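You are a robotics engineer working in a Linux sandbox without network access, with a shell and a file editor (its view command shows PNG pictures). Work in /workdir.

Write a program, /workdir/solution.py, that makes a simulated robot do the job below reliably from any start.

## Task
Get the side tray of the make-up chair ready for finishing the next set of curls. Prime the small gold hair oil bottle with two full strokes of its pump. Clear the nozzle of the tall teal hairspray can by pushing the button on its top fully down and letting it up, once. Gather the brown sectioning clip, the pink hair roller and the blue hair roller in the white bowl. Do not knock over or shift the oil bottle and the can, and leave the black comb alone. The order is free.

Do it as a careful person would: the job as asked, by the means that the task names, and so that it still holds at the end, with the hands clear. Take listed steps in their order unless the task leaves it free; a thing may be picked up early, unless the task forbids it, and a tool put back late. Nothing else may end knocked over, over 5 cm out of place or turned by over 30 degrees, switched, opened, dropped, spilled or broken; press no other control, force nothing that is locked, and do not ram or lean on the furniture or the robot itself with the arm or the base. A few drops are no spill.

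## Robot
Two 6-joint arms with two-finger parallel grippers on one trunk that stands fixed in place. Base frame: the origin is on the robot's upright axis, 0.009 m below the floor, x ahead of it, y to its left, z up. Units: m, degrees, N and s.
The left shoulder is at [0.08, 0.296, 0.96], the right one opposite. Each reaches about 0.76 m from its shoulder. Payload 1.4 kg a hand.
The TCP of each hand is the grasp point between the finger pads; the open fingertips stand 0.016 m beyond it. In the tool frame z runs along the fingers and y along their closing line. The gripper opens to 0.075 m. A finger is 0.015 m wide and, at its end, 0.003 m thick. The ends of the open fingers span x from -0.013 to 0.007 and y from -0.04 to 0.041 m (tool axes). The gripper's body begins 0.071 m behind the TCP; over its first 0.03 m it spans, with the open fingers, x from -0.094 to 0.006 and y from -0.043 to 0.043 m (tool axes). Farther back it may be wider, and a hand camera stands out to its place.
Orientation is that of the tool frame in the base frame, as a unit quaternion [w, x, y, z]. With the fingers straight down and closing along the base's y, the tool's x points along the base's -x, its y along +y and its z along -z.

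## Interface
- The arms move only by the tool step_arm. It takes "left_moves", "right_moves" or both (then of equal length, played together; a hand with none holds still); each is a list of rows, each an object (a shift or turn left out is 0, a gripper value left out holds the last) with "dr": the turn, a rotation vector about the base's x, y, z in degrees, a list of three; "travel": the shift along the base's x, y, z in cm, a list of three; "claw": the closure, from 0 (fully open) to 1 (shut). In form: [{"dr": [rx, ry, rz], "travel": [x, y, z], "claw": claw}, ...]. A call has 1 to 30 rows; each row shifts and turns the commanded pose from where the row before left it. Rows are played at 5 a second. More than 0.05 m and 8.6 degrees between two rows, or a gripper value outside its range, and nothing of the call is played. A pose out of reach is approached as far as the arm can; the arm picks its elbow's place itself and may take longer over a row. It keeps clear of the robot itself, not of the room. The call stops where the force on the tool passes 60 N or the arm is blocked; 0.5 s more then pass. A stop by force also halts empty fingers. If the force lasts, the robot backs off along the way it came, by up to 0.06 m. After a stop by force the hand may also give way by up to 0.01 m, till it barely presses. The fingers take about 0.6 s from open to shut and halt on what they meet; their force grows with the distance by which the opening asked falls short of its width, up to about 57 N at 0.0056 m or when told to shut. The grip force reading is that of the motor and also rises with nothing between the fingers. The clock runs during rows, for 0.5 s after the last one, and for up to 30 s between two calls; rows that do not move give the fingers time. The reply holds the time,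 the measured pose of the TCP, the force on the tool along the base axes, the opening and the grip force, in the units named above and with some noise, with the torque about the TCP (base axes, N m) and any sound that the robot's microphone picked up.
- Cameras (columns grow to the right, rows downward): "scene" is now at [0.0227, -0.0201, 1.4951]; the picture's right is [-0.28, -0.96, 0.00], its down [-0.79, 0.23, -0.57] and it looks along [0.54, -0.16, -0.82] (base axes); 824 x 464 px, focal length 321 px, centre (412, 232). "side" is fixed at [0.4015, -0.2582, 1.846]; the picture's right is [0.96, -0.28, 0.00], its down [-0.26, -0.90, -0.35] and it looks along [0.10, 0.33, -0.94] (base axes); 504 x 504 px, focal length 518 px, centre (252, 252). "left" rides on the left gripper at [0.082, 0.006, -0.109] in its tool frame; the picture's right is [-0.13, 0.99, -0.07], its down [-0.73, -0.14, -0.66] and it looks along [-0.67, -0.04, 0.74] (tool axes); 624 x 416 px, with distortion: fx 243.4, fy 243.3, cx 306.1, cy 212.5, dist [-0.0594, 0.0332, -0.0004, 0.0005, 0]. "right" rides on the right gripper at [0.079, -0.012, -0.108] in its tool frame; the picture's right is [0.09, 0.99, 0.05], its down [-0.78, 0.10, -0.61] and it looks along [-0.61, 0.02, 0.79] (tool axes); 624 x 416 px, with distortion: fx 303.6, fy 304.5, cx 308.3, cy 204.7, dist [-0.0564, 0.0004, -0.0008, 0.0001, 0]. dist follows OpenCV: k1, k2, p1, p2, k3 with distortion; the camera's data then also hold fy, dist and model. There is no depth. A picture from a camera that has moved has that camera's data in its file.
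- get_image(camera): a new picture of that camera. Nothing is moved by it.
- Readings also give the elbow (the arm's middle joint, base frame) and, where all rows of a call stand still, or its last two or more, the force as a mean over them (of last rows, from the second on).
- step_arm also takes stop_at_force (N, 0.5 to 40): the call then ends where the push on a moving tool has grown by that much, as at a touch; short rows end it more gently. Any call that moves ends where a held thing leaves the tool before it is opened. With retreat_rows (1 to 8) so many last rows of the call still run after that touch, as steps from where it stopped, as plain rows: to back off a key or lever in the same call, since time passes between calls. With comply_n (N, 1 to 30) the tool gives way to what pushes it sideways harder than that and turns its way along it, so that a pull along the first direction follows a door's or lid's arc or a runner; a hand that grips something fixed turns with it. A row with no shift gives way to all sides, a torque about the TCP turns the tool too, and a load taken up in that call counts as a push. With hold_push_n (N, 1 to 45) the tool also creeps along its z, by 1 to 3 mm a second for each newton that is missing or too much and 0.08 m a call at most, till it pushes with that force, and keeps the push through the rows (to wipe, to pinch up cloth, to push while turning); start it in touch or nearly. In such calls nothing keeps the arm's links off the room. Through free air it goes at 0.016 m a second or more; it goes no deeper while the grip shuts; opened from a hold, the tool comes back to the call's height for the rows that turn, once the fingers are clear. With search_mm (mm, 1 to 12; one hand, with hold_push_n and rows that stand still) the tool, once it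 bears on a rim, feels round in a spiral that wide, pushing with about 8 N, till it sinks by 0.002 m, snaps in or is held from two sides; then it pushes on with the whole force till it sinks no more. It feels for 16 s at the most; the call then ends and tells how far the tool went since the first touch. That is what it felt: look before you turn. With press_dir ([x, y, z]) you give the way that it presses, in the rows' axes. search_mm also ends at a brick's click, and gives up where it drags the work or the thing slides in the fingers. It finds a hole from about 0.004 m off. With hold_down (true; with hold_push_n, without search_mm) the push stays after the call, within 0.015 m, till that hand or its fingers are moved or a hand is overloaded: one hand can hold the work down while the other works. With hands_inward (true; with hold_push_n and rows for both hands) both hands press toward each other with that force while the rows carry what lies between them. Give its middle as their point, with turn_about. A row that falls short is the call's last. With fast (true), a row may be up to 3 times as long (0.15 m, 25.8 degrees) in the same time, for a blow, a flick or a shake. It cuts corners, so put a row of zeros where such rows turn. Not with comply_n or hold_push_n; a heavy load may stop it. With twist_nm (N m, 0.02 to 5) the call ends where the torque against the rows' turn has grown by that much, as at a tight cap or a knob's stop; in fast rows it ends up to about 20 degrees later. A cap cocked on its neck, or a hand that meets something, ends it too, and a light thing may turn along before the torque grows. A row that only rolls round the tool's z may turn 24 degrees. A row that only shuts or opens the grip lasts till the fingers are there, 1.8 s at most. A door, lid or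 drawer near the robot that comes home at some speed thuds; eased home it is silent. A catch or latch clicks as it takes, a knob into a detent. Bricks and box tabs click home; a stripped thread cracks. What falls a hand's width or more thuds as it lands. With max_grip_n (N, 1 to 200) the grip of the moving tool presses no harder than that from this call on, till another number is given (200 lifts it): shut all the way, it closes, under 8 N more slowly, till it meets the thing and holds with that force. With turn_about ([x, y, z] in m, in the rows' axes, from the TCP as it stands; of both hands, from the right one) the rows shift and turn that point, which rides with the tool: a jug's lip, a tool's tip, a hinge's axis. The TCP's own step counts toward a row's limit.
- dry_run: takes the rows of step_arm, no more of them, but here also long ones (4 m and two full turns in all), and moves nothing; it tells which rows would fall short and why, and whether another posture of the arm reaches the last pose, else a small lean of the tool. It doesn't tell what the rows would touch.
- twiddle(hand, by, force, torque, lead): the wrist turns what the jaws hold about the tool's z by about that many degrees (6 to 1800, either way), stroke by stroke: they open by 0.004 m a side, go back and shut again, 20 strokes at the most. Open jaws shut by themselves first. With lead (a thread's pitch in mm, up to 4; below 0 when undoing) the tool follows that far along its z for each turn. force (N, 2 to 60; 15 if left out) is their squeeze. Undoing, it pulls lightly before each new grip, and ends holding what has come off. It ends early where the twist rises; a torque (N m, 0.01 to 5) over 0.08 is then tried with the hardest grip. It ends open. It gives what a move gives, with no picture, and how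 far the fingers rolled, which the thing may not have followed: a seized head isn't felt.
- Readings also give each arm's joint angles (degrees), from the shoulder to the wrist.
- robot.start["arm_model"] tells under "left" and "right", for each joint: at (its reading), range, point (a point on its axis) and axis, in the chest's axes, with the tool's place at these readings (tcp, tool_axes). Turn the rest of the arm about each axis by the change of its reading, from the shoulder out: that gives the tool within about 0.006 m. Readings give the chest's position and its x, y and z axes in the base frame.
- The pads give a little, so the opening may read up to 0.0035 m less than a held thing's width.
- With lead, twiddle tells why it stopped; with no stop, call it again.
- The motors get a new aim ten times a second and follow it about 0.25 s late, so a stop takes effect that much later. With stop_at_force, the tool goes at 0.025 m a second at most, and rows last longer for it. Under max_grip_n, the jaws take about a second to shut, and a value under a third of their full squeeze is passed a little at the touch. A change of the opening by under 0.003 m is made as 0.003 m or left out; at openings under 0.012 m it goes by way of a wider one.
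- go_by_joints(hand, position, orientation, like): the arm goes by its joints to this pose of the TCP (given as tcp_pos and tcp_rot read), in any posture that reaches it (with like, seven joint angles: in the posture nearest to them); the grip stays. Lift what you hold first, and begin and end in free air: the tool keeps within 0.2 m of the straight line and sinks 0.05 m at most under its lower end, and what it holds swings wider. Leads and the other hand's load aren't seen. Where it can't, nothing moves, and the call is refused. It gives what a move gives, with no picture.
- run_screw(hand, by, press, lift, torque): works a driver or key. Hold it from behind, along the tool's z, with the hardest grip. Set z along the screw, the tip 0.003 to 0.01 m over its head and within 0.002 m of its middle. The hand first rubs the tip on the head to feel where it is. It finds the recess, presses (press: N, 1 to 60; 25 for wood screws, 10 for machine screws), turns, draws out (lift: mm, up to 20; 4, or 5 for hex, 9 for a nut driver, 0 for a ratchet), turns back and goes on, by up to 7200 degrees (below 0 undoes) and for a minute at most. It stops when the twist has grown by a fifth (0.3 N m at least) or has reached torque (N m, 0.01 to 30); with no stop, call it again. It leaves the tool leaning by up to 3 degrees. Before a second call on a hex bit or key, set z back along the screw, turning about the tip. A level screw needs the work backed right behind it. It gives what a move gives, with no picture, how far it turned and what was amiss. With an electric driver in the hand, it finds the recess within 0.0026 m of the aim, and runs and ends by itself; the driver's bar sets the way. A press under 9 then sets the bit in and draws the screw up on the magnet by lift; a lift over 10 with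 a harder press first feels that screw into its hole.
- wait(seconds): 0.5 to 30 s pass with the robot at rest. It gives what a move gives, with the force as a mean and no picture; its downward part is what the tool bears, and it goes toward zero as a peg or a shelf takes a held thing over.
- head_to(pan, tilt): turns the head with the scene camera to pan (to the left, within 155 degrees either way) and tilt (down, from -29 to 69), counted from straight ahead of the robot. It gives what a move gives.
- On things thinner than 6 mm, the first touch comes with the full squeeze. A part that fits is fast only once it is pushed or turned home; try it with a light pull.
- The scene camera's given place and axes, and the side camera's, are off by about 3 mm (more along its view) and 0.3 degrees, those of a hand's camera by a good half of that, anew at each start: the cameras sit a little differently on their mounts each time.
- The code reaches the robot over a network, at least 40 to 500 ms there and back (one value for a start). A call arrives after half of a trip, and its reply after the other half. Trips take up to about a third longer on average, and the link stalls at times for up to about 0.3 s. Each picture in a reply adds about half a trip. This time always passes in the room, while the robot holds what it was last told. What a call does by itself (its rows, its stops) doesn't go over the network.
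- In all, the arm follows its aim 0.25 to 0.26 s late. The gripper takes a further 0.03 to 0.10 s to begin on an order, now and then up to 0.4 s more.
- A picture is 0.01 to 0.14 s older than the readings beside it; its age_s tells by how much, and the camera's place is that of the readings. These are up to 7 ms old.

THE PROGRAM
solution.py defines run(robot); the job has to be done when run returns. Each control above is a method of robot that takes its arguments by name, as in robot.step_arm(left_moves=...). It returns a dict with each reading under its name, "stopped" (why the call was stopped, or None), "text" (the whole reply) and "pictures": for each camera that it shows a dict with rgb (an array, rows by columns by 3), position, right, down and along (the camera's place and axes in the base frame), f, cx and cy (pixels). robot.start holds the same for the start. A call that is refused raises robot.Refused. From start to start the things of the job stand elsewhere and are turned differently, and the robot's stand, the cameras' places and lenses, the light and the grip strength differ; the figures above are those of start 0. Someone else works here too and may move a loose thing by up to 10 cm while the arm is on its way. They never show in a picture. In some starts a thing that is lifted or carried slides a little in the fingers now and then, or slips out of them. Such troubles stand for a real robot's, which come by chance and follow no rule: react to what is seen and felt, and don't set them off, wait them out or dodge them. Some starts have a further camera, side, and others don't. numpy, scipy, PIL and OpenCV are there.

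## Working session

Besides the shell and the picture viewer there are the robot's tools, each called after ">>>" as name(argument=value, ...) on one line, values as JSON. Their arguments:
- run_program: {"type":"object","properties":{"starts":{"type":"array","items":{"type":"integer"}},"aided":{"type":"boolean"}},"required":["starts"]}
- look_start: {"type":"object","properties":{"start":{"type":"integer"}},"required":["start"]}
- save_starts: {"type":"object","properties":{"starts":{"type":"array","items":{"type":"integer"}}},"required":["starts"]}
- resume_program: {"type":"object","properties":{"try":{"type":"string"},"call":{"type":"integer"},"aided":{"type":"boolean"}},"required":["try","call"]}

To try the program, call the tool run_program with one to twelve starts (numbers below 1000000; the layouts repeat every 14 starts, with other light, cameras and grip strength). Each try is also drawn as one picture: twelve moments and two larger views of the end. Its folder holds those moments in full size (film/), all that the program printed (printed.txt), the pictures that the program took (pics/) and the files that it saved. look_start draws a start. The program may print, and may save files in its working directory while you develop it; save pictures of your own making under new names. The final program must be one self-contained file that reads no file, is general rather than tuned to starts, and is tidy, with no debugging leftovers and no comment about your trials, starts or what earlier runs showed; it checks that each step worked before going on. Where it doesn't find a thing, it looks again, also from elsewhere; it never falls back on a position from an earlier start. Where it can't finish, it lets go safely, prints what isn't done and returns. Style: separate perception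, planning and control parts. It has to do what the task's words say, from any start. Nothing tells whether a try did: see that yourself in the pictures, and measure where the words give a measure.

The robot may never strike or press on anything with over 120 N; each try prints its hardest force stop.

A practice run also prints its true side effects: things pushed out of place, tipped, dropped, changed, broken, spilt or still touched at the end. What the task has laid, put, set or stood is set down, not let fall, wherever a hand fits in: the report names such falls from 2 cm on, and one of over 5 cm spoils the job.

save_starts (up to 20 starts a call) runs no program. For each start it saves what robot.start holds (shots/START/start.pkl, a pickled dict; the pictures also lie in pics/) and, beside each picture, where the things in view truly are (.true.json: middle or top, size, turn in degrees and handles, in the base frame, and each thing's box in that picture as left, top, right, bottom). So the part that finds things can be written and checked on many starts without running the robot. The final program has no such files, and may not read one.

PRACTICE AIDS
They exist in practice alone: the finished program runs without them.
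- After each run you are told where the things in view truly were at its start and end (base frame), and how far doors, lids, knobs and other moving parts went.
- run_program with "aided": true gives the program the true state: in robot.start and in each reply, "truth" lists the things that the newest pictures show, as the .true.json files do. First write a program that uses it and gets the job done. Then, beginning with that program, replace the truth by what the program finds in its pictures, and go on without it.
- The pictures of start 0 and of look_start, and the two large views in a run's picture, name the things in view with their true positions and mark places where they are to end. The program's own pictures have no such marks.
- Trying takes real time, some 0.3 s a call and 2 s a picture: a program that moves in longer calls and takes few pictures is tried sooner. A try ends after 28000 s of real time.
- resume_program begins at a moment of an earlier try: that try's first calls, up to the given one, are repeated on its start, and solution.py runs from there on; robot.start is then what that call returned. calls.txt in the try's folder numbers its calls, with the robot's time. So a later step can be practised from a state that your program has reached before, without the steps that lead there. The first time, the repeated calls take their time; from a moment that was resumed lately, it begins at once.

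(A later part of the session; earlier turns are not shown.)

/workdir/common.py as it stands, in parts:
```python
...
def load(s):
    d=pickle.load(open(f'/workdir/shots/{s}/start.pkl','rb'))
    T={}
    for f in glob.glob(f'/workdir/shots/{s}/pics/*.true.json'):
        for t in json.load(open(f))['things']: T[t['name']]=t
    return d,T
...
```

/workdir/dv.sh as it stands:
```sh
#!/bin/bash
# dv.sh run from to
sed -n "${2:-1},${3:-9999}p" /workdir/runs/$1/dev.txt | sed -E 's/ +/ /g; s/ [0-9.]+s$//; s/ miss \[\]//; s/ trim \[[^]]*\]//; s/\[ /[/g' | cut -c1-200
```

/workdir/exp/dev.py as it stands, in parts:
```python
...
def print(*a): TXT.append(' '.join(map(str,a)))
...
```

```bash
cd /workdir && ./dv.sh 028_start36 1 75
```

```text
 search can 0.88 at [0.611 -0.298 0.78 ] 0 true ([0.611, -0.299, 1.01], None)
 search bot 0.77 at [0.575 -0.354 0.78 ] 0 true ([0.575, -0.355, 0.832], 114.0)
 search bowl 0.83 at [0.504 -0.212 0.78 ] 0 true ([0.504, -0.213, 0.804], 84.0)
 search blue 0.88 at [0.372 -0.076 0.797] 88 true ([0.372, -0.076, 0.791], 84.0)
 search pink 0.84 at [0.413 -0.145 0.793] 86 true ([0.413, -0.145, 0.787], 84.0)
plan right cost 1.38 at [0.573 -0.355 0.936] tilt 18 q [-14. 54. 38. 74. -11. 53.]
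plan right cost 0.56 at [0.423 -0.202 0.953] tilt 15 q [15. 19. 88. 59. -6. -22.]
 #3 look r t=14 err [0.9 -1. 0.2 -0.7 2.6 2.6] [-1. 1. 2.] can 0.85/0.8 bot 0.75/1.0 bowl 0.98/1.0 blue 0.94/1.0 pink 0.92/1.0 tray 0.98/0.6 miss ['clip']
plan right cost 1.23 at [0.577 -0.355 0.935] tilt 15 q [-14. 55. 38. 75. -9. 62.]
 #5 look r t=22 err [0.3 -0.6 -0.1 -0.7 2.1 2. ] [-2. 1. 2.] can 0.89/0.9 bot 0.63/1.0 tray 0.42/0.2 miss ['clip']
plan right cost 1.06 at [0.577 -0.355 0.935] tilt 15 q [-13. 55. 38. 75. -8. 63.]
 #10 settle [-1.2 1.1 8.4] F [-4.72, 1.31, -1.18]
 #11 look r t=31 err [0.4 -0.3 0.1 -1. 2.1 1.9] [-2. 1. 2.] can 0.81/1.0 bot 0.84/1.0 tray 0.47/0.3 miss ['clip']
 tip [0. 1. 27.9] scale 0.991
 #13 settle [-0.3 1.1 0.2] F [8.85, -2.04, 2.06]
 #14 look r t=34 err [0.4 -0.6 0.2 -1. 2. 1.8] [-2. 1. 2.] can 0.84/1.0 bot 0.83/0.9 tray 0.42/0.2 miss ['clip']
 tip [-0.3 1.7 11. ] scale 0.992
 #16 nod -0.5 0.74
 #16 push 0.0/41,80 F [5.01, -1.01, 1.86] lag [-0. 0.7 -0.9 0.6 -0. -0. ] [(-0.0, [0.575, -0.355, 0.913])]
 #17 look r t=38 err [0.5 -0.5 0.2 -0.9 2.1 1.9] [-2. 1. 2.] can 0.85/0.8 bot 0.85/0.8 tray 0.40/0.2 miss ['clip']
 tip [-1. 1.8 0.5] scale 0.993
 #18 push 6.9/41,80 F [3.38, -1.71, 9.77] lag [-0.1 3.8 0.7 1.7 2. -0.5] [(-0.0, [0.575, -0.354, 0.913])]
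 #19 look r t=40 err [0.4 -0.5 0.2 -1. 1.9 1.8] [-2. 1. 2.] can 0.86/0.8 bot 0.83/0.8 tray 0.40/0.2 miss ['clip']
 tip [-2.4 2.3 -0.3] scale 0.993
 #20 push 13.8/41,80 F [1.22, -0.86, 15.93] lag [0. 6.3 1.8 3.4 4.3 -0.9] [(0.0014, [0.575, -0.354, 0.912])]
 #21 look r t=43 err [0.5 -0.5 0.1 -0.9 1.9 1.8] [-2. 1. 2.] can 0.87/0.8 bot 0.84/0.8 tray 0.40/0.2 miss ['clip']
 tip [-2.4 2.2 -1.9] scale 0.993
 #22 push 20.7/41,80 F [-0.17, -0.52, 21.53] lag [0. 8. 4.4 3.7 6.7 -1.3] [(0.0037, [0.575, -0.354, 0.91])]
 #23 look r t=46 err [0.5 -0.6 -0. -1.2 2. 1.8] [-2. 1. 2.] can 0.88/0.7 bot 0.85/0.8 tray 0.39/0.2 miss ['clip']
 tip [-2.4 2.3 -4.1] scale 0.993
 #24 push 27.7/41,80 F [-2.36, 0.42, 26.03] lag [0. 9.6 6.3 5. 9. -1.8] [(0.0055, [0.575, -0.354, 0.908])]
 #25 look r t=48 err [0.5 -1. -0.2 -1.1 2. 1.8] [-2. 1. 2.] can 0.88/0.7 bot 0.84/0.8 tray 0.39/0.2 miss ['clip']
 tip [-2.3 2.3 -6.1] scale 0.994
 #26 push 34.6/41,80 F [-6.27, 1.91, 31.07] lag [0.1 12.4 7.1 6.9 11.2 -2.3] [(0.007, [0.575, -0.354, 0.906])]
 #27 look r t=51 err [0.6 -1. -0.2 -1.1 2. 1.8] [-2. 1. 2.] can 0.89/0.7 bot 0.85/0.7 tray 0.39/0.2 miss ['clip']
 tip [-2.3 2.2 -7.6] scale 0.994
 #31 find_aim [0.2 0.3 -0.6 0.6 1.8 -0.4] [-1.9 -2.9 -2.6] fric [0.1 0.2 -0.3 -0.5 0.2 0.2]
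 #37 nod -0.2 -0.71
 #37 push 0.0/41,80 F [-1.89, -0.08, -0.93] lag [0.1 -0.7 -3. -0. -0.8 0. ] [(-0.0, [0.568, -0.352, 0.914])]
work: stopped in row 6 (right hand): the arm was blocked (hand on something outside); the commanded pose is now the measured one
plan right cost 0.98 at [0.577 -0.354 0.936] tilt 15 q [-13. 55. 38. 75. -8. 63.]
 #40 look r t=75 err [0.6 0.2 -1.8 0.2 2. 1.9] [-3. 1. 2.] can 0.82/0.6 bot 0.76/1.0 bowl 0.31/0.2 tray 0.43/0.2 miss ['clip']
plan right cost 0.87 at [0.571 -0.351 0.936] tilt 15 q [-13. 54. 39. 75. -10. 58.]
 #42 look r t=77 err [0.6 0.2 -1.6 0.1 1.9 1.9] [-3. 1. 2.] can 0.91/0.6 bot 0.72/1.0 bowl 0.35/0.2 tray 0.46/0.2 miss ['clip']
plan right cost 0.85 at [0.57 -0.351 0.936] tilt 15 q [-13. 55. 38. 76. -10. 57.]
 #44 look r t=80 err [0.6 0.3 -1.6 0.1 1.9 1.9] [-3. 1. 2.] can 0.92/0.6 bot 0.67/1.0 bowl 0.31/0.2 tray 0.47/0.3 miss ['clip']
plan right cost 0.86 at [0.57 -0.351 0.935] tilt 15 q [-13. 55. 38. 76. -10. 57.]
 #49 settle [-13.4 3.4 -23.8] F [0.53, -0.52, -1.27]
 #50 look r t=89 err [0.5 0.2 -1.7 0. 2.1 1.9] [-3. 1. 2.] can 0.90/0.7 bot 0.77/0.8 bowl 0.22/0.1 tray 0.45/0.2 miss ['clip']
 tip [-11.7 9.1 -1.5] scale 0.993
 #55 settle [-13.2 4.1 -30.4] F [-1.45, 0.15, -0.82]
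 #56 look r t=97 err [0.4 0.3 -1.7 -0.1 1.9 1.9] [-2. 1. 2.] can 0.90/0.7 bot 0.77/0.7 bowl 0.27/0.1 tray 0.44/0.2 miss ['clip']
 tip [-9.6 11.7 -8.8] scale 0.993
 #61 settle [-13.3 2.8 -33.6] F [-0.56, -0.15, 0.16]
 #62 look r t=104 err [0.5 0.3 -1.7 -0. 1.9 1.8] [-2. 1. 2.] can 0.91/0.6 bot 0.73/0.7 bowl 0.26/0.1 tray 0.44/0.2 miss ['clip']
 tip [-10.1 12.3 -11.6] scale 0.993
 #67 settle [-13.3 1.8 -29.5] F [6.47, -1.44, 0.56]
 #68 look r t=113 err [0.6 0.3 -1.7 -0. 1.9 1.8] [-2. 1. 2.] can 0.90/0.7 bot 0.74/0.7 bowl 0.27/0.1 tray 0.45/0.2 miss ['clip']
 tip [-10.5 10.9 -7.4] scale 0.993
 #73 settle [-14.9 2.8 -39.4] F [-6.01, 1.82, -0.9]
 #74 look r t=122 err [0.6 0.3 -1.7 -0. 1.9 1.8] [-2. 1. 2.] can 0.90/0.6 bot 0.75/0.7 bowl 0.31/0.2 tray 0.44/0.2 miss ['clip']
 tip [-11. 13.1 -17.7] scale 0.994
work: the hand could not be lined up with the gold hair oil bottle
plan right cost 0.87 at [0.571 -0.35 0.936] tilt 15 q [-13. 54. 38. 76. -10. 58.]
 #77 look r t=127 err [0.6 0.2 -1.5 0. 1.9 1.9] [-2. 1. 2.] can 0.91/0.6 bot 0.72/1.0 bowl 0.40/0.2 tray 0.47/0.2 miss ['clip']
plan right cost 0.83 at [0.572 -0.349 0.936] tilt 15 q [-13. 55. 38. 76. -9. 58.]
 #79 look r t=129 err [0.6 0.2 -1.6 0. 1.9 1.9] [-2. 1. 2.] can 0.91/0.6 bot 0.70/1.0 bowl 0.35/0.2 tray 0.47/0.2 miss ['clip']
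plan right cost 0.87 at [0.572 -0.349 0.936] tilt 15 q [-13. 55. 38. 76. -10. 58.]
 #81 look r t=132 err [0.5 0.2 -1.6 0.1 1.9 1.9] [-2. 1. 2.] can 0.91/0.6 bot 0.69/1.0 bowl 0.36/0.2 tray 0.47/0.2 miss ['clip']
plan right cost 0.91 at [0.572 -0.349 0.936] tilt 15 q [-13. 55. 38. 76. -10. 58.]
 #83 look r t=134 err [0.5 0.2 -1.6 0.1 1.9 1.9] [-2. 1. 2.] can 0.92/0.6 bot 0.71/1.0 bowl 0.36/0.2 tray 0.47/0.2 miss ['clip']
plan right cost 0.96 at [0.572 -0.349 0.935] tilt 15 q [-13. 55. 38. 76. -10. 58.]
 #85 look r t=136 err [0.6 0.2 -1.6 0.1 1.9 1.9] [-2. 1. 2.] can 0.92/0.6 bot 0.66/1.0 bowl 0.36/0.2 tray 0.47/0.2 miss ['clip']
plan right cost 1.00 at [0.572 -0.349 0.935] tilt 15 q [-13. 54. 39. 75. -9. 59.]
 #87 look r t=139 err [0.5 0.2 -1.6 0.1 1.9 1.9] [-2. 1. 2.] can 0.91/0.6 bot 0.72/1.0 bowl 0.36/0.2 tray 0.47/0.2 miss ['clip']
```

```bash
cd /workdir && ./dv.sh 028_start38 1 60
```

```text
 search can 0.91 at [0.614 -0.16 0.783] 0 true ([0.617, -0.157, 1.013], None)
 search bot 0.74 at [0.591 -0.222 0.783] 0 true ([0.594, -0.22, 0.835], 127.0)
 search bowl 0.81 at [0.49 -0.101 0.783] 0 true ([0.494, -0.098, 0.806], 97.0)
 search blue 0.89 at [0.331 0.003 0.801] 99 true ([0.334, 0.007, 0.793], 97.0)
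 search pink 0.84 at [0.388 -0.055 0.797] 96 true ([0.389, -0.051, 0.79], 97.0)
plan right cost 1.99 at [0.589 -0.224 0.94 ] tilt 21 q [1. 54. 38. 70. -11. 59.]
plan right cost 0.45 at [0.409 -0.108 0.956] tilt 15 q [29. 24. 80. 62. -6. -21.]
 #3 look r t=12 err [0.8 -2.5 1.5 -1.9 1.3 0.8] [-2. -0. -0.] can 0.77/0.5 bot 0.69/0.5 bowl 0.97/1.0 blue 0.92/1.0 pink 0.88/1.0 tray 0.95/0.6 miss ['clip']
plan right cost 1.87 at [0.593 -0.223 0.939] tilt 15 q [3. 55. 37. 75. -2. 87.]
 #6 look r t=23 err [-0.1 -2.3 1.3 -2.3 1.1 -0.3] [-7. 2. -3.] can 0.88/1.0 bot 0.77/1.0 bowl 0.54/0.3 tray 0.47/0.3 miss ['clip']
plan right cost 1.93 at [0.592 -0.223 0.939] tilt 15 q [4. 55. 38. 76. 1. 97.]
 #8 settle [-1. -0.4 -1.4] F [3.09, -0.15, 1.25]
 #9 look r t=28 err [-0.3 -1.5 1.8 -3.3 1.3 -0.5] [-6. 2. -2.] can 0.80/0.9 bot 0.75/1.0 bowl 0.49/0.2 tray 0.34/0.2 miss ['clip']
 tip [3.7 -2. 12.4] scale 0.992
 #14 settle [0.2 0.2 -0.2] F [-4.35, -0.27, -1.66]
 #15 look r t=37 err [-0.2 -1.4 1.6 -3.3 1.1 -0.5] [-6. 2. -2.] can 0.78/1.0 bot 0.77/1.0 bowl 0.54/0.3 tray 0.37/0.2 miss ['clip']
 tip [-0.2 1.6 21. ] scale 0.992
 #17 settle [-0.6 0.6 0.2] F [9.24, 0.83, 1.84]
 #18 look r t=41 err [-0.3 -2.7 3.5 -4. 1. -0.6] [-7. 3. -0.] can 0.80/1.0 bot 0.78/0.9 bowl 0.54/0.3 tray 0.36/0.2 miss ['clip']
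 tip [-5. 0. 13.1] scale 0.993
 #23 settle [-1. -0.3 4.7] F [-8.36, -0.18, -2.65]
 #24 look r t=50 err [-0.3 -2.5 3.8 -4.4 1. -0.6] [-7. 3. -0.] can 0.79/1.0 bot 0.75/0.9 bowl 0.49/0.2 tray 0.33/0.2 miss ['clip']
 tip [-0.2 -0.6 10.7] scale 0.994
 #28 nod -0.6 0.07
 #28 push 0.0/35,74 F [1.91, 0.65, 1.45] lag [-0.1 0.1 0.8 -0.5 0.1 0.1] [(-0.0, [0.595, -0.219, 0.916])]
 #29 look r t=58 err [-0.2 -2.5 3.8 -4.4 1.2 -0.5] [-7. 3. -0.] can 0.81/0.9 bot 0.79/0.9 bowl 0.54/0.3 tray 0.32/0.2 miss ['clip']
 tip [-1. -0.4 0.3] scale 0.995
 #30 push 6.9/35,74 F [-3.81, -0.19, 5.25] lag [0.1 3.1 1.1 3.1 1.3 -0.2] [(-0.0, [0.595, -0.219, 0.916])]
 #31 look r t=61 err [-0.1 -2.5 3.8 -4.4 1.1 -0.4] [-7. 3. -0.] can 0.81/0.9 bot 0.80/0.8 bowl 0.54/0.3 tray 0.32/0.2 miss ['clip']
 tip [-1.2 -0.5 -0.3] scale 0.996
 #32 push 13.8/35,74 F [0.63, -0.02, 14.45] lag [0. 5.7 2.7 5.6 2.8 -0.8] [(0.0004, [0.595, -0.219, 0.916])]
 #33 look r t=64 err [-0.1 -2.5 3.8 -4.6 1.1 -0.4] [-7. 3. -0.] can 0.80/0.9 bot 0.79/0.8 bowl 0.54/0.3 tray 0.32/0.2 miss ['clip']
 tip [-1.1 -0.5 -1. ] scale 0.996
 #34 push 20.8/35,74 F [2.35, 0.27, 20.18] lag [-0. 9.1 1.9 9.7 4.3 -1.2] [(0.0023, [0.595, -0.219, 0.914])]
 #35 look r t=67 err [-0.2 -2.7 3.7 -4.7 1.1 -0.4] [-7. 3. -0.] can 0.80/0.8 bot 0.81/0.8 bowl 0.49/0.2 tray 0.32/0.2 miss ['clip']
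 tip [-1.1 -0.9 -3.1] scale 0.996
 #36 push 27.7/35,74 F [2.35, 0.27, 20.18] lag [0. 12.4 2.3 13.4 5.9 -1.6] [(0.0033, [0.595, -0.219, 0.913])]
 #37 look r t=70 err [-0.1 -2.8 4. -4.7 1.1 -0.5] [-7. 3. 0.] can 0.78/0.8 bot 0.82/0.8 bowl 0.49/0.2 tray 0.32/0.2 miss ['clip']
 tip [-1.2 -0.8 -4. ] scale 0.996
 #38 push 34.6/35,74 F [2.35, 0.27, 20.18] lag [0. 16.1 0.6 18.4 7.4 -2.2] [(0.004, [0.594, -0.219, 0.912])]
 #39 look r t=72 err [-0.4 -3.2 4.1 -4.7 0.9 -0.6] [-7. 3. 0.] can 0.79/0.7 bot 0.80/0.8 bowl 0.49/0.2 tray 0.32/0.2 miss ['clip']
 tip [-1.2 -1.2 -5.4] scale 0.996
 #40 push 45.2*45.19/35,74 F [2.35, 0.27, 20.18] lag [0.2 13.6 -3.7 16.2 5.4 -1.5] [(0.0049, [0.591, -0.219, 0.911])]
 #42 nod 38.4 -0.00
 #42 push 0.0/35,74 F [-0.18, 0.14, -1.36] lag [0.1 5.6 -13.2 3.7 -0.6 0.8] [(-0.0, [0.617, -0.157, 1.022])]
 #47 settle [-23.6 -1.5 -10.2] F [5.08, 0.13, 4.65]
 #48 look r t=90 err [-0.5 -3.2 4.3 -4.7 0.9 -0.4] [-7. 3. 1.] can 0.90/0.6 bot 0.23/1.0 bowl 0.63/0.3 tray 0.39/0.2 miss ['clip', 'bot']
 search bot 0.74 at [0.578 -0.223 0.783] -0 true ([0.579, -0.219, 0.835], 127.0)
 tip [-10.2 -3.5 -2.3] scale 1.000
 #53 settle [-17.5 -1. -12.9] F [-1.27, -0.86, 1.39]
 #54 look r t=100 err [-0.7 -2.9 3.4 -4.1 0.8 -0.4] [-7. 3. 0.] can 0.89/0.6 bot 0.80/0.9 bowl 0.63/0.3 tray 0.42/0.2 miss ['clip']
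 tip [-10.2 -3.8 -3.1] scale 1.003
work: the gold hair oil bottle has moved
plan right cost 0.94 at [0.569 -0.223 0.94 ] tilt 15 q [3. 55. 37. 77. -6. 71.]
 #57 look r t=105 err [-0.2 -2.7 2.7 -3.9 1. -0.1] [-8. 2. 1.] can 0.90/0.7 bot 0.24/1.0 bowl 0.67/0.3 tray 0.57/0.3 miss ['clip', 'bot']
 search bot 0.75 at [0.554 -0.222 0.783] 0 true ([0.556, -0.219, 0.835], 127.0)
plan right cost 0.62 at [0.553 -0.223 0.94 ] tilt 15 q [2. 51. 44. 75. -8. 64.]
 #62 settle [-28.3 -2.3 -20.5] F [2.98, 0.04, 0.96]
 #63 look r t=116 err [-0.3 -2.5 2.6 -3.7 0.9 -0.1] [-8. 2. 1.] can 0.86/0.7 bot 0.70/0.8 bowl 0.71/0.4 tray 0.55/0.3 miss ['clip']
 tip [-26.8 16.5 1.3] scale 0.991
```

```bash
cd /workdir && cat > tx.py <<'E'
import pickle,sys,re
L=pickle.load(open(f'runs/{sys.argv[1]}/log.pkl','rb'))
for i in map(int,sys.argv[2:]):
    n,k,o=L[i]
    print(i,n,len(k.get('right_moves',k.get('left_moves',[]))),'stopped=',o['stopped'])
    print('   ',' | '.join(l for l in o['text'].split('\n') if not l.startswith(('left_','chest','head'))) [:900])
E
python tx.py 028_start38 34 36 38 40 41; python tx.py 028_start36 26 28 29 30 31 32 33
```

```text
34 step_arm 7 stopped= None
    clock: 67.3 | right_tcp_pos: [0.5864, -0.2221, 0.9223] | right_tcp_rot: [0.059, 0.721, 0.688, 0.056] | right_contact_force: [1.4, 0.2, 20.7] | right_mean force: [2.35, 0.27, 20.18] | right_ft_torque: [0.05, -0.28, -0.08] | right_grip_width: 0.0 | right_finger_force: 0.1 | right_joint angles: [4.0, 56.5, 0.0, 35.0, 79.2, 91.1, 96.6] | right_elbow: [0.3001, -0.283, 1.106] | right joints allow a turn about the tool's z of: [20.0, 0.0]
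36 step_arm 7 stopped= None
    clock: 69.5 | right_tcp_pos: [0.5864, -0.2227, 0.9203] | right_tcp_rot: [0.059, 0.721, 0.688, 0.056] | right_contact_force: [0.6, 0.9, 22.6] | right_ft_torque: [-0.01, -0.28, -0.08] | right_grip_width: 0.0 | right_finger_force: 0.1 | right_joint angles: [4.0, 56.1, 0.0, 36.2, 78.3, 91.1, 96.6] | right_elbow: [0.2989, -0.2831, 1.1071] | right hand out of reach, approached as far as the arm can: row 3 (row 3: joint 4 at its end (1 is at the shoulder); short by 0.009 m and 3.0 degrees) | right joints allow a turn about the tool's z of: [20.0, 0.0]
38 step_arm 7 stopped= None
    clock: 71.9 | right_tcp_pos: [0.585, -0.2231, 0.9136] | right_tcp_rot: [0.059, 0.722, 0.687, 0.055] | right_contact_force: [4.5, 1.5, 25.1] | right_ft_torque: [0.04, -0.36, 0.02] | right_grip_width: 0.0 | right_finger_force: 0.1 | right_joint angles: [4.0, 55.2, 0.0, 39.4, 76.2, 91.2, 96.7] | right_elbow: [0.2957, -0.2831, 1.1111] | right hand out of reach, approached as far as the arm can: row 4 (row 4: joint 4 at its end (1 is at the shoulder); short by 0.006 m and 2.0 degrees) | right joints allow a turn about the tool's z of: [20.0, 0.0]
40 step_arm 12 stopped= None
    clock: 74.0 | right_tcp_pos: [0.5834, -0.2245, 0.9112] | right_tcp_rot: [0.059, 0.722, 0.687, 0.054] | right_contact_force: [3.5, 1.0, 27.5] | right_ft_torque: [0.03, -0.46, -0.12] | right_grip_width: 0.0 | right_finger_force: 0.0 | right_joint angles: [3.9, 54.2, 0.0, 41.8, 74.9, 91.2, 96.5] | right_elbow: [0.2941, -0.2838, 1.1139] | right hand out of reach, approached as far as the arm can: row 2 (row 2: joint 4 at its end (1 is at the shoulder); short by 0.016 m and 5.0 degrees) | right joints allow a turn about the tool's z of: [20.0, 0.0]
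41 step_arm 19 stopped= None
    clock: 78.6 | right_tcp_pos: [0.5731, -0.2229, 0.9293] | right_tcp_rot: [0.055, 0.72, 0.69, 0.056] | right_contact_force: [-2.8, 0.5, 0.8] | right_mean force: [-1.97, 0.42, 0.94] | right_ft_torque: [0.04, -0.07, -0.05] | right_grip_width: 0.0 | right_finger_force: 0.1 | right_joint angles: [3.9, 51.2, 0.0, 43.2, 76.6, 90.7, 96.3] | right_elbow: [0.2849, -0.2838, 1.1249] | right joints allow a turn about the tool's z of: [20.0, -20.0]
26 step_arm 7 stopped= None
    clock: 50.7 | right_tcp_pos: [0.5654, -0.3534, 0.9092] | right_tcp_rot: [0.033, 0.608, 0.788, 0.09] | right_contact_force: [-6.1, 1.3, 31.8] | right_mean force: [-6.27, 1.91, 31.07] | right_ft_torque: [-0.29, -0.42, -0.07] | right_grip_width: 0.0 | right_finger_force: 40.7 | right_joint angles: [-13.0, 58.1, 0.0, 35.7, 78.4, 82.2, 62.9] | right_elbow: [0.298, -0.3551, 1.1002] | right joints allow a turn about the tool's z of: [50.0, -10.0]
28 step_arm 6 stopped= stopped in row 6 (right hand): the arm was blocked (hand on something outside); the commanded pose is now the measured one
    clock: 53.5 | right_tcp_pos: [0.5741, -0.3492, 0.9273] | right_tcp_rot: [0.047, 0.607, 0.783, 0.125] | right_contact_force: [-7.8, 2.2, 1.1] | right_mean force: [2.02, 0.17, 41.62] | right_ft_torque: [-0.02, -0.12, 0.04] | right_grip_width: 0.0 | right_finger_force: 41.0 | right_joint angles: [-13.2, 56.5, 0.0, 35.6, 77.0, 79.3, 63.4] | right_elbow: [0.2939, -0.355, 1.106] | right joints allow a turn about the tool's z of: [50.0, -10.0] | stops so far: 1 | stopped in row 6 (right hand): the arm was blocked (hand on something outside); the commanded pose is now the measured one
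29 step_arm 10 stopped= None
    clock: 56.1 | right_tcp_pos: [0.5672, -0.3504, 0.9314] | right_tcp_rot: [0.029, 0.61, 0.785, 0.102] | right_contact_force: [-5.3, 1.6, 2.5] | right_ft_torque: [-0.04, -0.1, 0.03] | right_grip_width: 0.0 | right_finger_force: 40.8 | right_joint angles: [-13.0, 62.4, 0.0, 22.4, 87.1, 80.8, 63.3] | right_elbow: [0.308, -0.3572, 1.0821] | right joints allow a turn about the tool's z of: [50.0, 0.0] | stops so far: 1
30 step_arm 10 stopped= None
    clock: 58.7 | right_tcp_pos: [0.5678, -0.3507, 0.9309] | right_tcp_rot: [0.032, 0.609, 0.786, 0.099] | right_contact_force: [0.1, -0.4, 4.1] | right_mean force: [1.74, -0.24, 4.06] | right_ft_torque: [-0.06, 0.02, -0.02] | right_grip_width: 0.0 | right_finger_force: 40.5 | right_joint angles: [-12.9, 62.6, 0.0, 22.2, 87.1, 81.2, 63.2] | right_elbow: [0.308, -0.3572, 1.0821] | right joints allow a turn about the tool's z of: [50.0, 0.0] | stops so far: 1
31 step_arm 10 stopped= None
    clock: 61.3 | right_tcp_pos: [0.5623, -0.3501, 0.9316] | right_tcp_rot: [0.021, 0.608, 0.788, 0.098] | right_contact_force: [-5.3, 0.9, 2.0] | right_mean force: [-6.32, 1.77, 1.74] | right_ft_torque: [-0.05, -0.05, 0.02] | right_grip_width: 0.0 | right_finger_force: 40.3 | right_joint angles: [-13.1, 62.2, 0.0, 22.7, 88.1, 80.8, 62.8] | right_elbow: [0.307, -0.3581, 1.083] | right joints allow a turn about the tool's z of: [50.0, 0.0] | stops so far: 1
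32 step_arm 5 stopped= None
    clock: 62.9 | right_tcp_pos: [0.5615, -0.3514, 0.9312] | right_tcp_rot: [0.024, 0.609, 0.787, 0.095] | right_contact_force: [-4.7, 1.4, 0.4] | right_mean force: [-7.43, 1.67, -0.45] | right_ft_torque: [0.01, -0.08, 0.07] | right_grip_width: 0.0 | right_finger_force: 40.2 | right_joint angles: [-13.1, 61.0, 0.0, 25.1, 86.8, 81.2, 62.9] | right_elbow: [0.3038, -0.3569, 1.0879] | right joints allow a turn about the tool's z of: [50.0, 0.0] | stops so far: 1
33 step_arm 5 stopped= None
    clock: 64.5 | right_tcp_pos: [0.5595, -0.3513, 0.9317] | right_tcp_rot: [0.019, 0.61, 0.787, 0.091] | right_contact_force: [-5.6, 1.2, -0.5] | right_mean force: [-7.51, 1.64, -0.75] | right_ft_torque: [0.0, -0.06, 0.0] | right_grip_width: 0.0 | right_finger_force: 40.7 | right_joint angles: [-13.1, 61.6, 0.0, 23.8, 88.2, 81.5, 62.9] | right_elbow: [0.3062, -0.3569, 1.0858] | right joints allow a turn about the tool's z of: [50.0, 0.0] | stops so far: 1
```

```bash
cd /workdir && cat src/12_arm_model.py
```

```text
# The arm's joints: swing, shoulder, elbow, wrist pitch, wrist yaw, roll. Each turns about its
# axis and carries a link to the next; the last link ends at the TCP.
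ARM_BASES = {"left": np.array([0.06, 0.3, 0.96]), "right": np.array([0.06, -0.3, 0.96])}
JOINT_AXES = np.array([UP, EY, EY, EY, EX, UP])
LINKS = np.array([(0.02, 0, 0), (0, 0, 0.264), (-0.06, 0, 0.245), (0, 0, 0.074), (0, 0, 0),
                  (0.044, 0, 0.1663)])
JOINT_LOW = np.array([-120, -80, 31, -82, -80, -112]) * DEG
JOINT_HIGH = np.array([120, 110, 160, 82, 80, 112]) * DEG
JOINT_RESERVE = np.array([5, 5, 8, 5, 5, 5]) * DEG      # beyond these limits, for corrections
STIFFNESS = np.array([80, 80, 80, 10, 10, 10])          # N m per radian that a joint trails its aim
FLEX = 0.056            # the links give by this share of the joints' trail, unseen in the readings
# An arm counts as blocked if a call ends with the hand much farther behind its aim than this,
HAND_TRAIL, HAND_TURN_TRAIL = 0.205, 35 * DEG
# or if a joint is farther behind than this for over half a second.
JOINT_TRAIL = 28.5 * DEG
ROBOT_PLATE = ((0.04, 0, 0.86), (0.13, 0.46, 0.035))    # middle and half size


def chain(side, joints):
    """The places of the six joints and the TCP, and the frame that follows each joint."""
    places = [np.broadcast_to(ARM_BASES[side], joints.shape[:-1] + (3,))]
    frames = [np.eye(3)]
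    for i, (axis, link) in enumerate(zip(JOINT_AXES, LINKS)):
        frames.append(frames[-1] @ turn(axis, joints[..., i]))
        places.append(places[-1] + frames[-1] @ link)
    return np.stack(places, -2), np.stack(frames[1:], -3)


def pose_at(side, joints):
    places, frames = chain(side, joints)
    return Pose(places[..., -1, :], frames[..., -1, :, :])


def joints_at(side, pose):
    """The joints for a pose, elbow up. Out of reach, the elbow comes out beyond its limit."""
    wrist = pose.position - pose.rotation @ LINKS[5] - ARM_BASES[side]
    swing = bearing(wrist)
    local = turn(UP, -swing) @ pose.rotation
    pitch = np.arctan2(local[..., 0, 2], local[..., 2, 2]) % (2 * np.pi)
    out = norm(wrist[..., :2]) - LINKS[0, 0] - LINKS[3, 2] * np.sin(pitch)
    up = wrist[..., 2] - LINKS[3, 2] * np.cos(pitch)
    upper, fore = norm(LINKS[1:3])
    cosine = (out ** 2 + up ** 2 - upper ** 2 - fore ** 2) / (2 * upper * fore)
    bend = np.arccos(np.clip(cosine, -1, 1))
    shoulder = np.arctan2(out, up) - np.arctan2(fore * np.sin(bend), upper + fore * np.cos(bend))
    elbow = bend - np.arctan2(LINKS[2, 0], LINKS[2, 2])
    return np.stack([swing, shoulder, elbow, pitch - shoulder - elbow,
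                     -np.arcsin(np.clip(local[..., 1, 2], -1, 1)),
                     np.arctan2(local[..., 1, 0], local[..., 1, 1])], -1)


def levers(side, joints, point):
    """How a point of the tool frame moves with each joint: one row for each joint."""
    places, frames = chain(side, joints)
    place = places[..., -1:, :] + rotate(frames[..., -1:, :, :], point)
    return np.cross(rotate(frames, JOINT_AXES), place - places[..., :-1, :])


def joints_near(side, joints, pose):
    """The joints, changed a little to give a pose that is close to theirs."""
    now = pose_at(side, joints)
    axes = rotate(chain(side, joints)[1], JOINT_AXES)
    slopes = np.hstack([levers(side, joints, np.zeros(3)), 0.1 * axes])
    lack = np.append(pose.position - now.position, 0.1 * turn_between(now, pose))
    return joints + np.linalg.solve(slopes @ slopes.T + 0.03 ** 2 * np.eye(6), slopes @ lack)


def trail_per_newton(side, joints, point):
    """By how much each joint trails its aim when a point of the tool pushes down."""
    return -levers(side, joints, point)[..., 2] / STIFFNESS


def push_limits(side, joints, point):
    """The hardest downward push that a call may end with, and the hardest within a call."""
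    trail = trail_per_newton(side, joints, point)[..., None]
    shift = norm((trail * levers(side, joints, np.zeros(3))).sum(-2))
    twist = norm((trail * rotate(chain(side, joints)[1], JOINT_AXES)).sum(-2))
    passing = JOINT_TRAIL / np.abs(trail).max((-2, -1))
    return np.min([HAND_TRAIL / shift, HAND_TURN_TRAIL / twist, 0.9 * passing], 0), passing


def tool_rotation(direction, tilt, roll=0.0):
    """Fingers that point down, swung forward by the tilt toward a compass direction."""
    return turn(UP, direction) @ turn(EY, np.pi - tilt) @ turn(UP, roll)


def beads(corners, radius, spacing):
    """Balls along a polyline, as rows of x, y, z and radius."""
    centres = np.vstack([corners[0], along_lines(corners, spacing)[0]])
    return np.column_stack([centres, np.full(len(centres), radius)])


FULL_OPENING = 0.075
# A finger's parts are given for the one on the tool's +y side, with the gripper shut.
FINGER_END = xyz(*combinations([-0.005, 0.0062], [0, 0.003], [0.016]))
FINGER_TIP = np.array([0.0005, 0.003, 0.0167])
FINGER_EDGE = np.array([(0, 0.0294, -0.045), (0.004, 0.0093, -0.0084), (0.0062, 0.003, 0.016),
                        (0.0062, 0, 0.016), (-0.0049, 0, 0.016), (-0.0408, 0, -0.035)])
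FINGER_HULL = np.array([(0.007, -0.001, 0.018), (0.007, 0.005, 0.018), (-0.01, -0.001, 0.016),
                        (-0.06, -0.001, -0.05), (-0.06, 0.034, -0.055), (0, 0.033, -0.043),
                        (0, 0.035, -0.075)])
PALM_HULL = xyz(*combinations([-0.05, 0.002], [-0.06, 0.06], [-0.058, -0.12]))
FINGER_BALLS = np.vstack([
    beads([(0.004, 0.001, 0.014), (0.002, 0.007, -0.008), (-0.002, 0.028, -0.046)], 0.0025, 0.008),
    beads([(-0.004, 0.001, 0.013), (-0.038, 0.005, -0.036), (-0.07, 0.008, -0.058)], 0.004, 0.012),
    beads([(-0.022, 0.01, -0.025), (-0.022, 0.024, -0.055)], 0.005, 0.012),
    beads([(-0.005, 0.024, -0.056), (-0.005, 0.024, -0.068), (-0.1, 0.018, -0.07)], 0.009, 0.016)])
PALM_BALLS = np.vstack([
    beads([(-0.006, 0.038, -0.085), (-0.088, 0.036, -0.085), (-0.088, -0.036, -0.085),
           (-0.006, -0.038, -0.085), (-0.006, 0.038, -0.085)], 0.015, 0.02),
    beads([(-0.044, 0, -0.115), (-0.044, 0, -0.19)], 0.038, 0.03),
    beads([(0.01, 0, -0.118), (0.06, 0, -0.118)], 0.015, 0.025),
    (0.089, 0, -0.118, 0.028)])
LINK_BALLS = {1: beads([(0, 0, 0.264), (0, 0, 0.05)], 0.055, 0.06),
              2: beads([(-0.06, 0, 0), (-0.06, 0, 0.245)], 0.05, 0.05),
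              3: beads([(-0.08, 0, 0.065), (-0.06, 0, 0.01), (0, 0, 0), (0, 0, 0.07)], 0.046, 0.04)}
NO_LOAD = np.empty((0, 4))


def both_fingers(rows, opening):
    """A finger's points or balls at this opening, and those of the other finger."""
    one, other = rows.copy(), rows.copy()
    one[:, 1] += opening / 2
    other[:, 1] = -one[:, 1]
    return one, other


def arm_rods(side, joints):
    """A few capsules that enclose an arm, for the other one to keep away from."""
    places, frames = chain(side, joints)
    palm, camera = Pose(places[-1], frames[-1]).to_base(xyz([-0.04, 0.085], 0, [-0.06, -0.118]))
    return [(places[1], places[2], 0.06), (places[2], places[3], 0.08), (places[3], palm, 0.085),
            (palm, camera, 0.035)]


def arm_balls(side, joints, opening, load=NO_LOAD):
    """Centres and radii of balls that stand for the arm, the hand and what it holds."""
    places, frames = chain(side, joints)
    hand = np.vstack([*both_fingers(FINGER_BALLS, opening), PALM_BALLS, load])
    groups = {**LINK_BALLS, 5: hand + (*LINKS[5], 0)}
    centres = [Pose(places[..., link, :], frames[..., link, :, :]).to_base(balls[:, :3])
               for link, balls in groups.items()]
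    return np.concatenate(centres, -2), np.vstack(list(groups.values()))[:, 3]
```

```bash
cd /workdir && cat lag.py; OMP_NUM_THREADS=1 python lag.py 028_start36 right 22 30; python - <<'E'
import pickle
L=pickle.load(open('runs/028_start38/log.pkl','rb'))
m=L[0][2]['arm_model']['right']
print([ (j['range']) for j in m['joints']] if 'joints' in m else m)
E
```

```text
import sys,pickle
from sol import *
np.set_printoptions(suppress=True,linewidth=220)
def series(run,side):
    L=pickle.load(open(f'/workdir/runs/{run}/log.pkl','rb'))
    a=Arm.__new__(Arm);a.side=side;a.read(L[0][2]);cmd=pose_at(side,a.joints)
    for i,(n,k,o) in enumerate(L):
        if n=='step_arm' and side+'_moves' in k:
            for row in k[side+'_moves']:
                cmd=Pose(cmd.position+np.array(row['travel'])/100,Rotation.from_rotvec(np.array(row.get('dr',[0,0,0]))*DEG).as_matrix()@cmd.rotation)
            a.read(o)
            if o['stopped']: return
            yield i,len(k[side+'_moves']),joints_at(side,cmd),a.joints,o
if __name__=='__main__':
    run,side,lo,hi=sys.argv[1:]
    for i,n,aim,q,o in series(run,side):
        if int(lo)<=i<=int(hi): print(i,n,'aim',(aim[1:4]/DEG).round(2),'q',(q[1:4]/DEG).round(2),'lag',((aim-q)/DEG).round(2),(pose_at(side,q).position*1000).round(1))
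22 7 aim [64.95 39.78 82.11] q [56.97 35.42 78.37] lag [ 0.03  7.98  4.36  3.74  6.7  -1.35] [ 567.4 -352.6  920.4]
24 7 aim [67.72 41.26 83.72] q [58.13 34.96 78.74] lag [ 0.03  9.59  6.3   4.98  8.99 -1.76] [ 566.4 -352.8  912.4]
26 7 aim [70.47 42.74 85.34] q [58.11 35.66 78.4 ] lag [ 0.06 12.36  7.08  6.94 11.21 -2.27] [ 565.4 -353.4  909.2]
{'at': [0.27, 26.88, 0.0, 93.45, 60.58, 89.71, -0.24], 'range': [[-148.0, 173.0], [-88.0, 118.0], [0.0, 0.0], [2.0, 175.0], [-88.0, 88.0], [2.0, 178.0], [-118.0, 118.0]], 'point': [[0.06, -0.3, -0.0409], [0.08, -0.2999, 0.0], [0.08, -0.2999, 0.0], [0.1994, -0.2993, 0.2355], [0.4411, -0.2982, 0.1636], [0.4794, -0.298, 0.0889], [0.4394, -0.298, 0.0543]], 'axis': [[0.0, 0.0, 1.0], [-0.0047, 1.0, 0.0], [0.0, 0.0, 0.0], [-0.0047, 1.0, 0.0], [-0.0047, 1.0, 0.0], [-0.9999, -0.0047, 0.0159], [-0.0159, 0.005, -0.9999]], 'slides': [False, False, False, False, False, False, False], 'tcp': [0.3933, -0.2978, -0.076], 'tool_axes': [[-0.9998, -0.009, 0.0158], [-0.0089, 0.9999, 0.0052], [-0.0159, 0.005, -0.9999]]}
```

```bash
cd /workdir && cat src/30_planning.py
```

```text
# ======================================================================================
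# Planning: many poses are tried, and the roomiest and easiest one is taken
# ======================================================================================

LOOKOUT = 0.08          # height over a grasp or a placing from which the hand looks first
CARRY_HEIGHT = 0.085    # of a carried thing's underside, over the tray
HOPELESS = 50.0         # a cost from which on a pose is not used
SHORTLIST = 500         # so many of the easiest poses are checked for room
DOWNWARD = tool_rotation(0.0, 0.0)

# The target and the lookout are tool poses; contact is the point of the tool that touches.
Plan = namedtuple("Plan", "cost side target lookout opening contact", defaults=[None])
# A thing in the hand, with its pose in the tool frame.
Held = namedtuple("Held", "kind pose")


class Trouble(Exception):
    """A step did not go as planned."""


def load_balls(held):
    if held is None:
        return NO_LOAD
    return np.vstack([beads(held.pose.to_base(np.array([a, b, b])), radius, radius)
                      for a, b, radius in held.kind.rods])


def bowl_distance(points, bowl):
    offset = points - bowl.position
    section = np.stack([norm(offset[..., :2]), offset[..., 2]], -1)
    wall = np.column_stack([BOWL_RADII, BOWL_HEIGHTS]) * bowl.scale
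    return np.min([segment_distance(section, a, b) for a, b in zip(wall[:-1], wall[1:])], 0)


def things_distance(points, things):
    """Distance to the nearest of the things; far ones are not measured exactly."""
    distance = np.full(points.shape[:-1], 0.1)
    for thing in things:
        near = np.abs(points[..., :2] - thing.position[:2]).max(-1) < 0.16
        gaps = [segment_distance(points[near], a, b) - radius for a, b, radius in thing.rods()]
        if thing.kind is BOWL:
            gaps.append(bowl_distance(points[near], thing))
        distance[near] = np.min([distance[near], *gaps], 0)
    return distance


def beyond_limits(joints):
    return np.maximum(np.maximum(JOINT_LOW - joints, joints - JOINT_HIGH), 0).sum(-1)


class Planner:
    """Plans for one arm as it stands, with the other one at rest."""

    def __init__(self, scene, eye, joints, other_arm, reluctance=0.15):
        self.scene, self.eye, self.joints, self.side = scene, eye, joints, eye.side
        self.reluctance = reluctance        # the cost of moving the joints by a radian
        self.rods = scene.tray.rods() + other_arm

    def clearance(self, joints, opening, load=NO_LOAD, ignored=()):
        """The least gap between the arm and what is around it, but for the ignored kinds."""
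        centres, radii = self.eye.balls(joints, opening, load)
        local = (centres - self.scene.tray.position) @ turn(UP, self.scene.tray.yaw)
        outside = box_distance(local[..., :2], TRAY_HALF - TRAY_CORNER) - TRAY_CORNER
        gaps = [segment_distance(centres, a, b) - radius for a, b, radius in self.rods]
        gaps += [np.hypot(outside, np.maximum(local[..., 2] - TRAY_WALL, 0)) - 0.005,
                 np.maximum(outside, local[..., 2]) + 0.015,    # fingertips may go to the floor
                 box_distance(local - BACKREST[0], BACKREST[1]),
                 box_distance(centres - ROBOT_PLATE[0], ROBOT_PLATE[1]),
                 things_distance(centres, self.scene.others(*ignored))]
        return (np.min(gaps, 0) - radii).min(-1)

    def costs(self, dislike, stages, opening, ignored=()):
        """Adds to the dislike of each candidate what its stages cost.

        A stage is a pose for each candidate and the gap wanted there. The arm goes to the first.
        """
        joints = [self.eye.joints_for(pose) for pose, _ in stages]
        costs = dislike + self.reluctance * norm(joints[0] - self.joints)
        costs += 0.3 * joints[0][:, 4] ** 2 + ramp(joints[-1][:, 2], 40 * DEG, 30 * DEG)
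        costs[sum(map(beyond_limits, joints)) > 0] = np.inf
        costs[np.argsort(costs)[SHORTLIST:]] = np.inf
        for posture, (_, wanted) in zip(joints, stages):
            usable = costs < HOPELESS
            gap = self.clearance(posture[usable], opening, ignored=ignored)
            costs[usable] += 4 * np.maximum(1 - gap / wanted, 0) ** 2 + 20 * ramp(gap, 0.002, -0.01)
        return costs

    def best(self, costs, target, lookout, opening):
        i = costs.argmin()
        return Plan(costs[i], self.side, target.pick(i), lookout.pick(i), opening)

    def rest(self, opening):
        """A pose drawn back toward the shoulder, out of the way and out of the head's view."""
        outward = np.sign(ARM_BASES[self.side][1])
        swing, reach = combinations(np.arange(-50, 41, 10) * DEG * outward, [0.17, 0.2, 0.24])
        poses = Pose(ARM_BASES[self.side] + reach[:, None] * heading(swing) + 0.06 * UP,
                     tool_rotation(swing, 15 * DEG))
        change = self.eye.joints_for(poses) - self.joints
        stages = [(self.eye.true_pose(self.joints + share * change), 0.02 + 0.03 * share)
                  for share in np.linspace(1, 0.1, 10)]
        costs = self.costs(2 * reach - 0.5 * outward * swing, stages, opening)
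        return self.best(costs, poses, poses, opening)

    def overview(self, spot):
        """A pose from which the hand's camera looks down on the tray around a spot."""
        half_turn, twist, lean, sway = combinations(
            [0, np.pi], np.arange(-60, 61, 20) * DEG, *[np.arange(-45, 46, 15) * DEG] * 2)
        yaw = self.scene.tray.yaw + np.pi / 2 + half_turn + twist
        rotation = turn(UP, yaw) @ turn(EX, sway) @ turn(EY, -lean) @ DOWNWARD
        poses = Pose(spot - rotation @ (-0.04, 0, 0.19), rotation)
        dislike = twist ** 2 + (lean + 0.2) ** 2 + sway ** 2
        return self.best(self.costs(dislike, [(poses, 0.055)], FULL_OPENING), poses, poses,
                         FULL_OPENING)

    def press(self, plunger):
        """A pose with the edge of a shut finger's end on a plunger, in which the arm is strong.

        The wrist is its weak part, so the hand points down or aside as far as the reach allows.
        """
        top = plunger.top_of(self.scene.things[plunger.kind])
        ahead = bearing(top - ARM_BASES[self.side])
        veer, tilt, finger = combinations(np.arange(-60, 61, 1) * DEG,
                                          np.arange(15, 70, 3) * DEG, [-1, 1])
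        rotation = tool_rotation(ahead + veer, tilt, finger * np.pi / 2)
        contact = FINGER_TIP * xyz(1, -finger, 1)
        target = Pose(top - rotate(rotation, contact), rotation)
        lookout = target.shifted(0.035 * UP - 0.02 * (heading(ahead) + heading(ahead + veer)))
        limits = np.array(push_limits(self.side, self.eye.joints_for(target), contact[:, None]))
        dislike = (6, 20) @ np.maximum(np.log(plunger.most_force / limits), 0) + 0.5 * np.cos(tilt)
        stages = [(lookout, 0.025), (target.shifted(0.012 * UP), 0.02),
                  (target.shifted(-plunger.stroke * UP), 0.02)]
        costs = self.costs(dislike, stages, 0.0, ignored=[plunger.kind])
        return self.best(costs, target, lookout, 0.0)._replace(contact=contact[costs.argmin()])

    def grasp(self, kind):
        """A grasp across a lying thing, from which it can also be laid in the bowl.

        Where the reach calls for it, the grasp is askew, and the closing fingers turn the thing.
        """
        thing = self.scene.things[kind]
        opening = kind.width + 0.02
        half_turn, skew, lean, sway, along = combinations(
            [0, np.pi], np.arange(-30, 31, 15) * DEG, np.arange(-30, 53, 7.5) * DEG,
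            np.arange(-21, 22, 7) * DEG, [-0.01, 0, 0.01])
        upright = turn(UP, thing.yaw + half_turn + skew) @ turn(EX, sway)
        rotation = upright @ turn(EY, -lean) @ DOWNWARD
        target = Pose(thing.to_base(xyz(along, 0, 0)), rotation)
        lowest = target.to_base(np.vstack(both_fingers(FINGER_END, opening)))[..., 2].min(-1)
        rise = thing.position[2] - 0.7 * kind.lift - lowest
        target = target.shifted(upright[..., 2] * (rise / np.cos(sway))[:, None])
        lookout = target.shifted(LOOKOUT * upright[..., 2])
        dislike = lean ** 2 + 0.12 / kind.width * sway ** 2 + 20 * np.abs(along) + 3 * np.abs(skew)
        costs = self.costs(dislike, [(lookout, 0.025), (target, 0.015)], opening, ignored=[kind])
        totals = np.full(len(costs), np.inf)
        for i in distinct_best(-costs, lean[:, None], 0.1, 7):
            totals[i] = costs[i] + min(self.placing(hold(thing, target.pick(i))).cost, HOPELESS)
        return self.best(totals, target, lookout, opening)

    def resting_poses(self, kind):
        """Ways for a thing to lie in the bowl, on its floor or its contents, with their dislike."""
        bowl = self.scene.things[BOWL]
        contents = [thing for thing in self.scene.others(kind) if self.scene.in_bowl(thing.kind)]
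        yaw, aside, pitch = combinations(np.arange(0, 360, 15) * DEG,
                                         np.arange(-0.024, 0.025, 0.008), [-0.25, 0, 0.25])
        poses = Pose(bowl.position + aside[:, None] * heading(yaw + np.pi / 2),
                     turn(UP, yaw) @ turn(EY, pitch))
        balls = load_balls(Held(kind, Pose(np.zeros(3), np.eye(3))))
        heights = np.full(len(yaw), CARRY_HEIGHT)
        for _ in range(14):
            centres = poses.shifted(heights[:, None] * UP).to_base(balls[:, :3])
            heights -= (things_distance(centres, [bowl, *contents]) - balls[:, 3]).min(-1)
        room_left = 0 if contents or kind is CLIP else np.minimum(np.abs(aside), 0.016)
        return poses.shifted(heights[:, None] * UP), 80 * heights - 70 * room_left + np.abs(pitch)

    def placing(self, held):
        """A pose at which the held thing rests in the bowl."""
        poses, dislike = self.resting_poses(held.kind)
        level = np.arcsin(held.pose.rotation[1, 2] * np.sign(held.pose.rotation[1, 1]))
        spins = [0.0] if held.kind is CLIP else np.array([-0.25, 0, 0.25])
        index, spin = combinations(np.flatnonzero(dislike < dislike.min() + 1.6), spins)
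        lying = Pose(poses.position[index], poses.rotation[index] @ turn(EX, spin - level))
        target = lying.carrying(held.pose.inverted())
        height = self.scene.tray.position[2] + CARRY_HEIGHT + held.kind.lift
        lookout = target.shifted((height - lying.position[:, 2:]) * UP)
        opening = held.kind.width + 0.009
        costs = self.costs(dislike[index] + spin ** 2, [(lookout, 0.02), (target, 0.008)], opening,
                           ignored=[held.kind, *filter(self.scene.in_bowl, LOOSE)])
        return self.best(costs, target, lookout, opening)

    def path(self, pose, opening, load):
        """Joint postures that lead to a pose, bent round what stands in the straight way."""
        shares = np.linspace(0, 1, 21)
        line = self.joints + np.outer(shares, self.eye.joints_for(pose) - self.joints)
        gaps = self.clearance(line, opening, load)
        wanted = np.minimum(0.03, np.minimum(gaps[0] + 0.03 * shares, gaps[-1] + 0.03 * shares[::-1]))
        if (gaps > wanted - 0.005).all():
            return line
        waves = np.sin(np.pi * np.outer(shares, [1, 2, 3])) / (1, 2, 4)
        random, bends = np.random.default_rng(0), np.zeros((2, 3, 6))
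        for size in (0.25, 0.2, 0.15, 0.1, 0.06, 0.03):
            bends = np.vstack([bends, bends[1] + size * random.normal(size=(50, 3, 6))])
            paths = line + waves @ bends
            lack = np.maximum(wanted - self.clearance(paths, opening, load), 0)
            costs = (norm(np.diff(paths, axis=1)).sum(-1) + 30 * lack.sum(-1) + 100 * lack.max(-1)
                     + 10 * beyond_limits(paths).sum(-1))
            order = np.argsort(costs)
            bends = np.stack([bends[order[0]], bends[order[:6]].mean(0)])
        if (lack[order[0]] > np.maximum(0.6 * wanted, 0.005)).any():
            raise Trouble("there is no free way for the arm")
        return paths[order[0]]


def hold(thing, tool_pose):
    """A thing as it sits between the fingers once they have shut on it."""
    across = tool_pose.rotation[:, 1]
    skew = (bearing(across) - thing.yaw) % np.pi - np.pi / 2
    pose = tool_pose.inverted().carrying(Pose(thing.position, turn(UP, thing.yaw + skew)))
    return Held(thing.kind, pose.shifted(-pose.position[1] * EY))


def following(pose, before, now):
    """A pose moved along with a thing whose place is now known better."""
    twist = turn(UP, now.yaw - before.yaw)
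    return Pose(now.position + twist @ (pose.position - before.position), twist @ pose.rotation)
```

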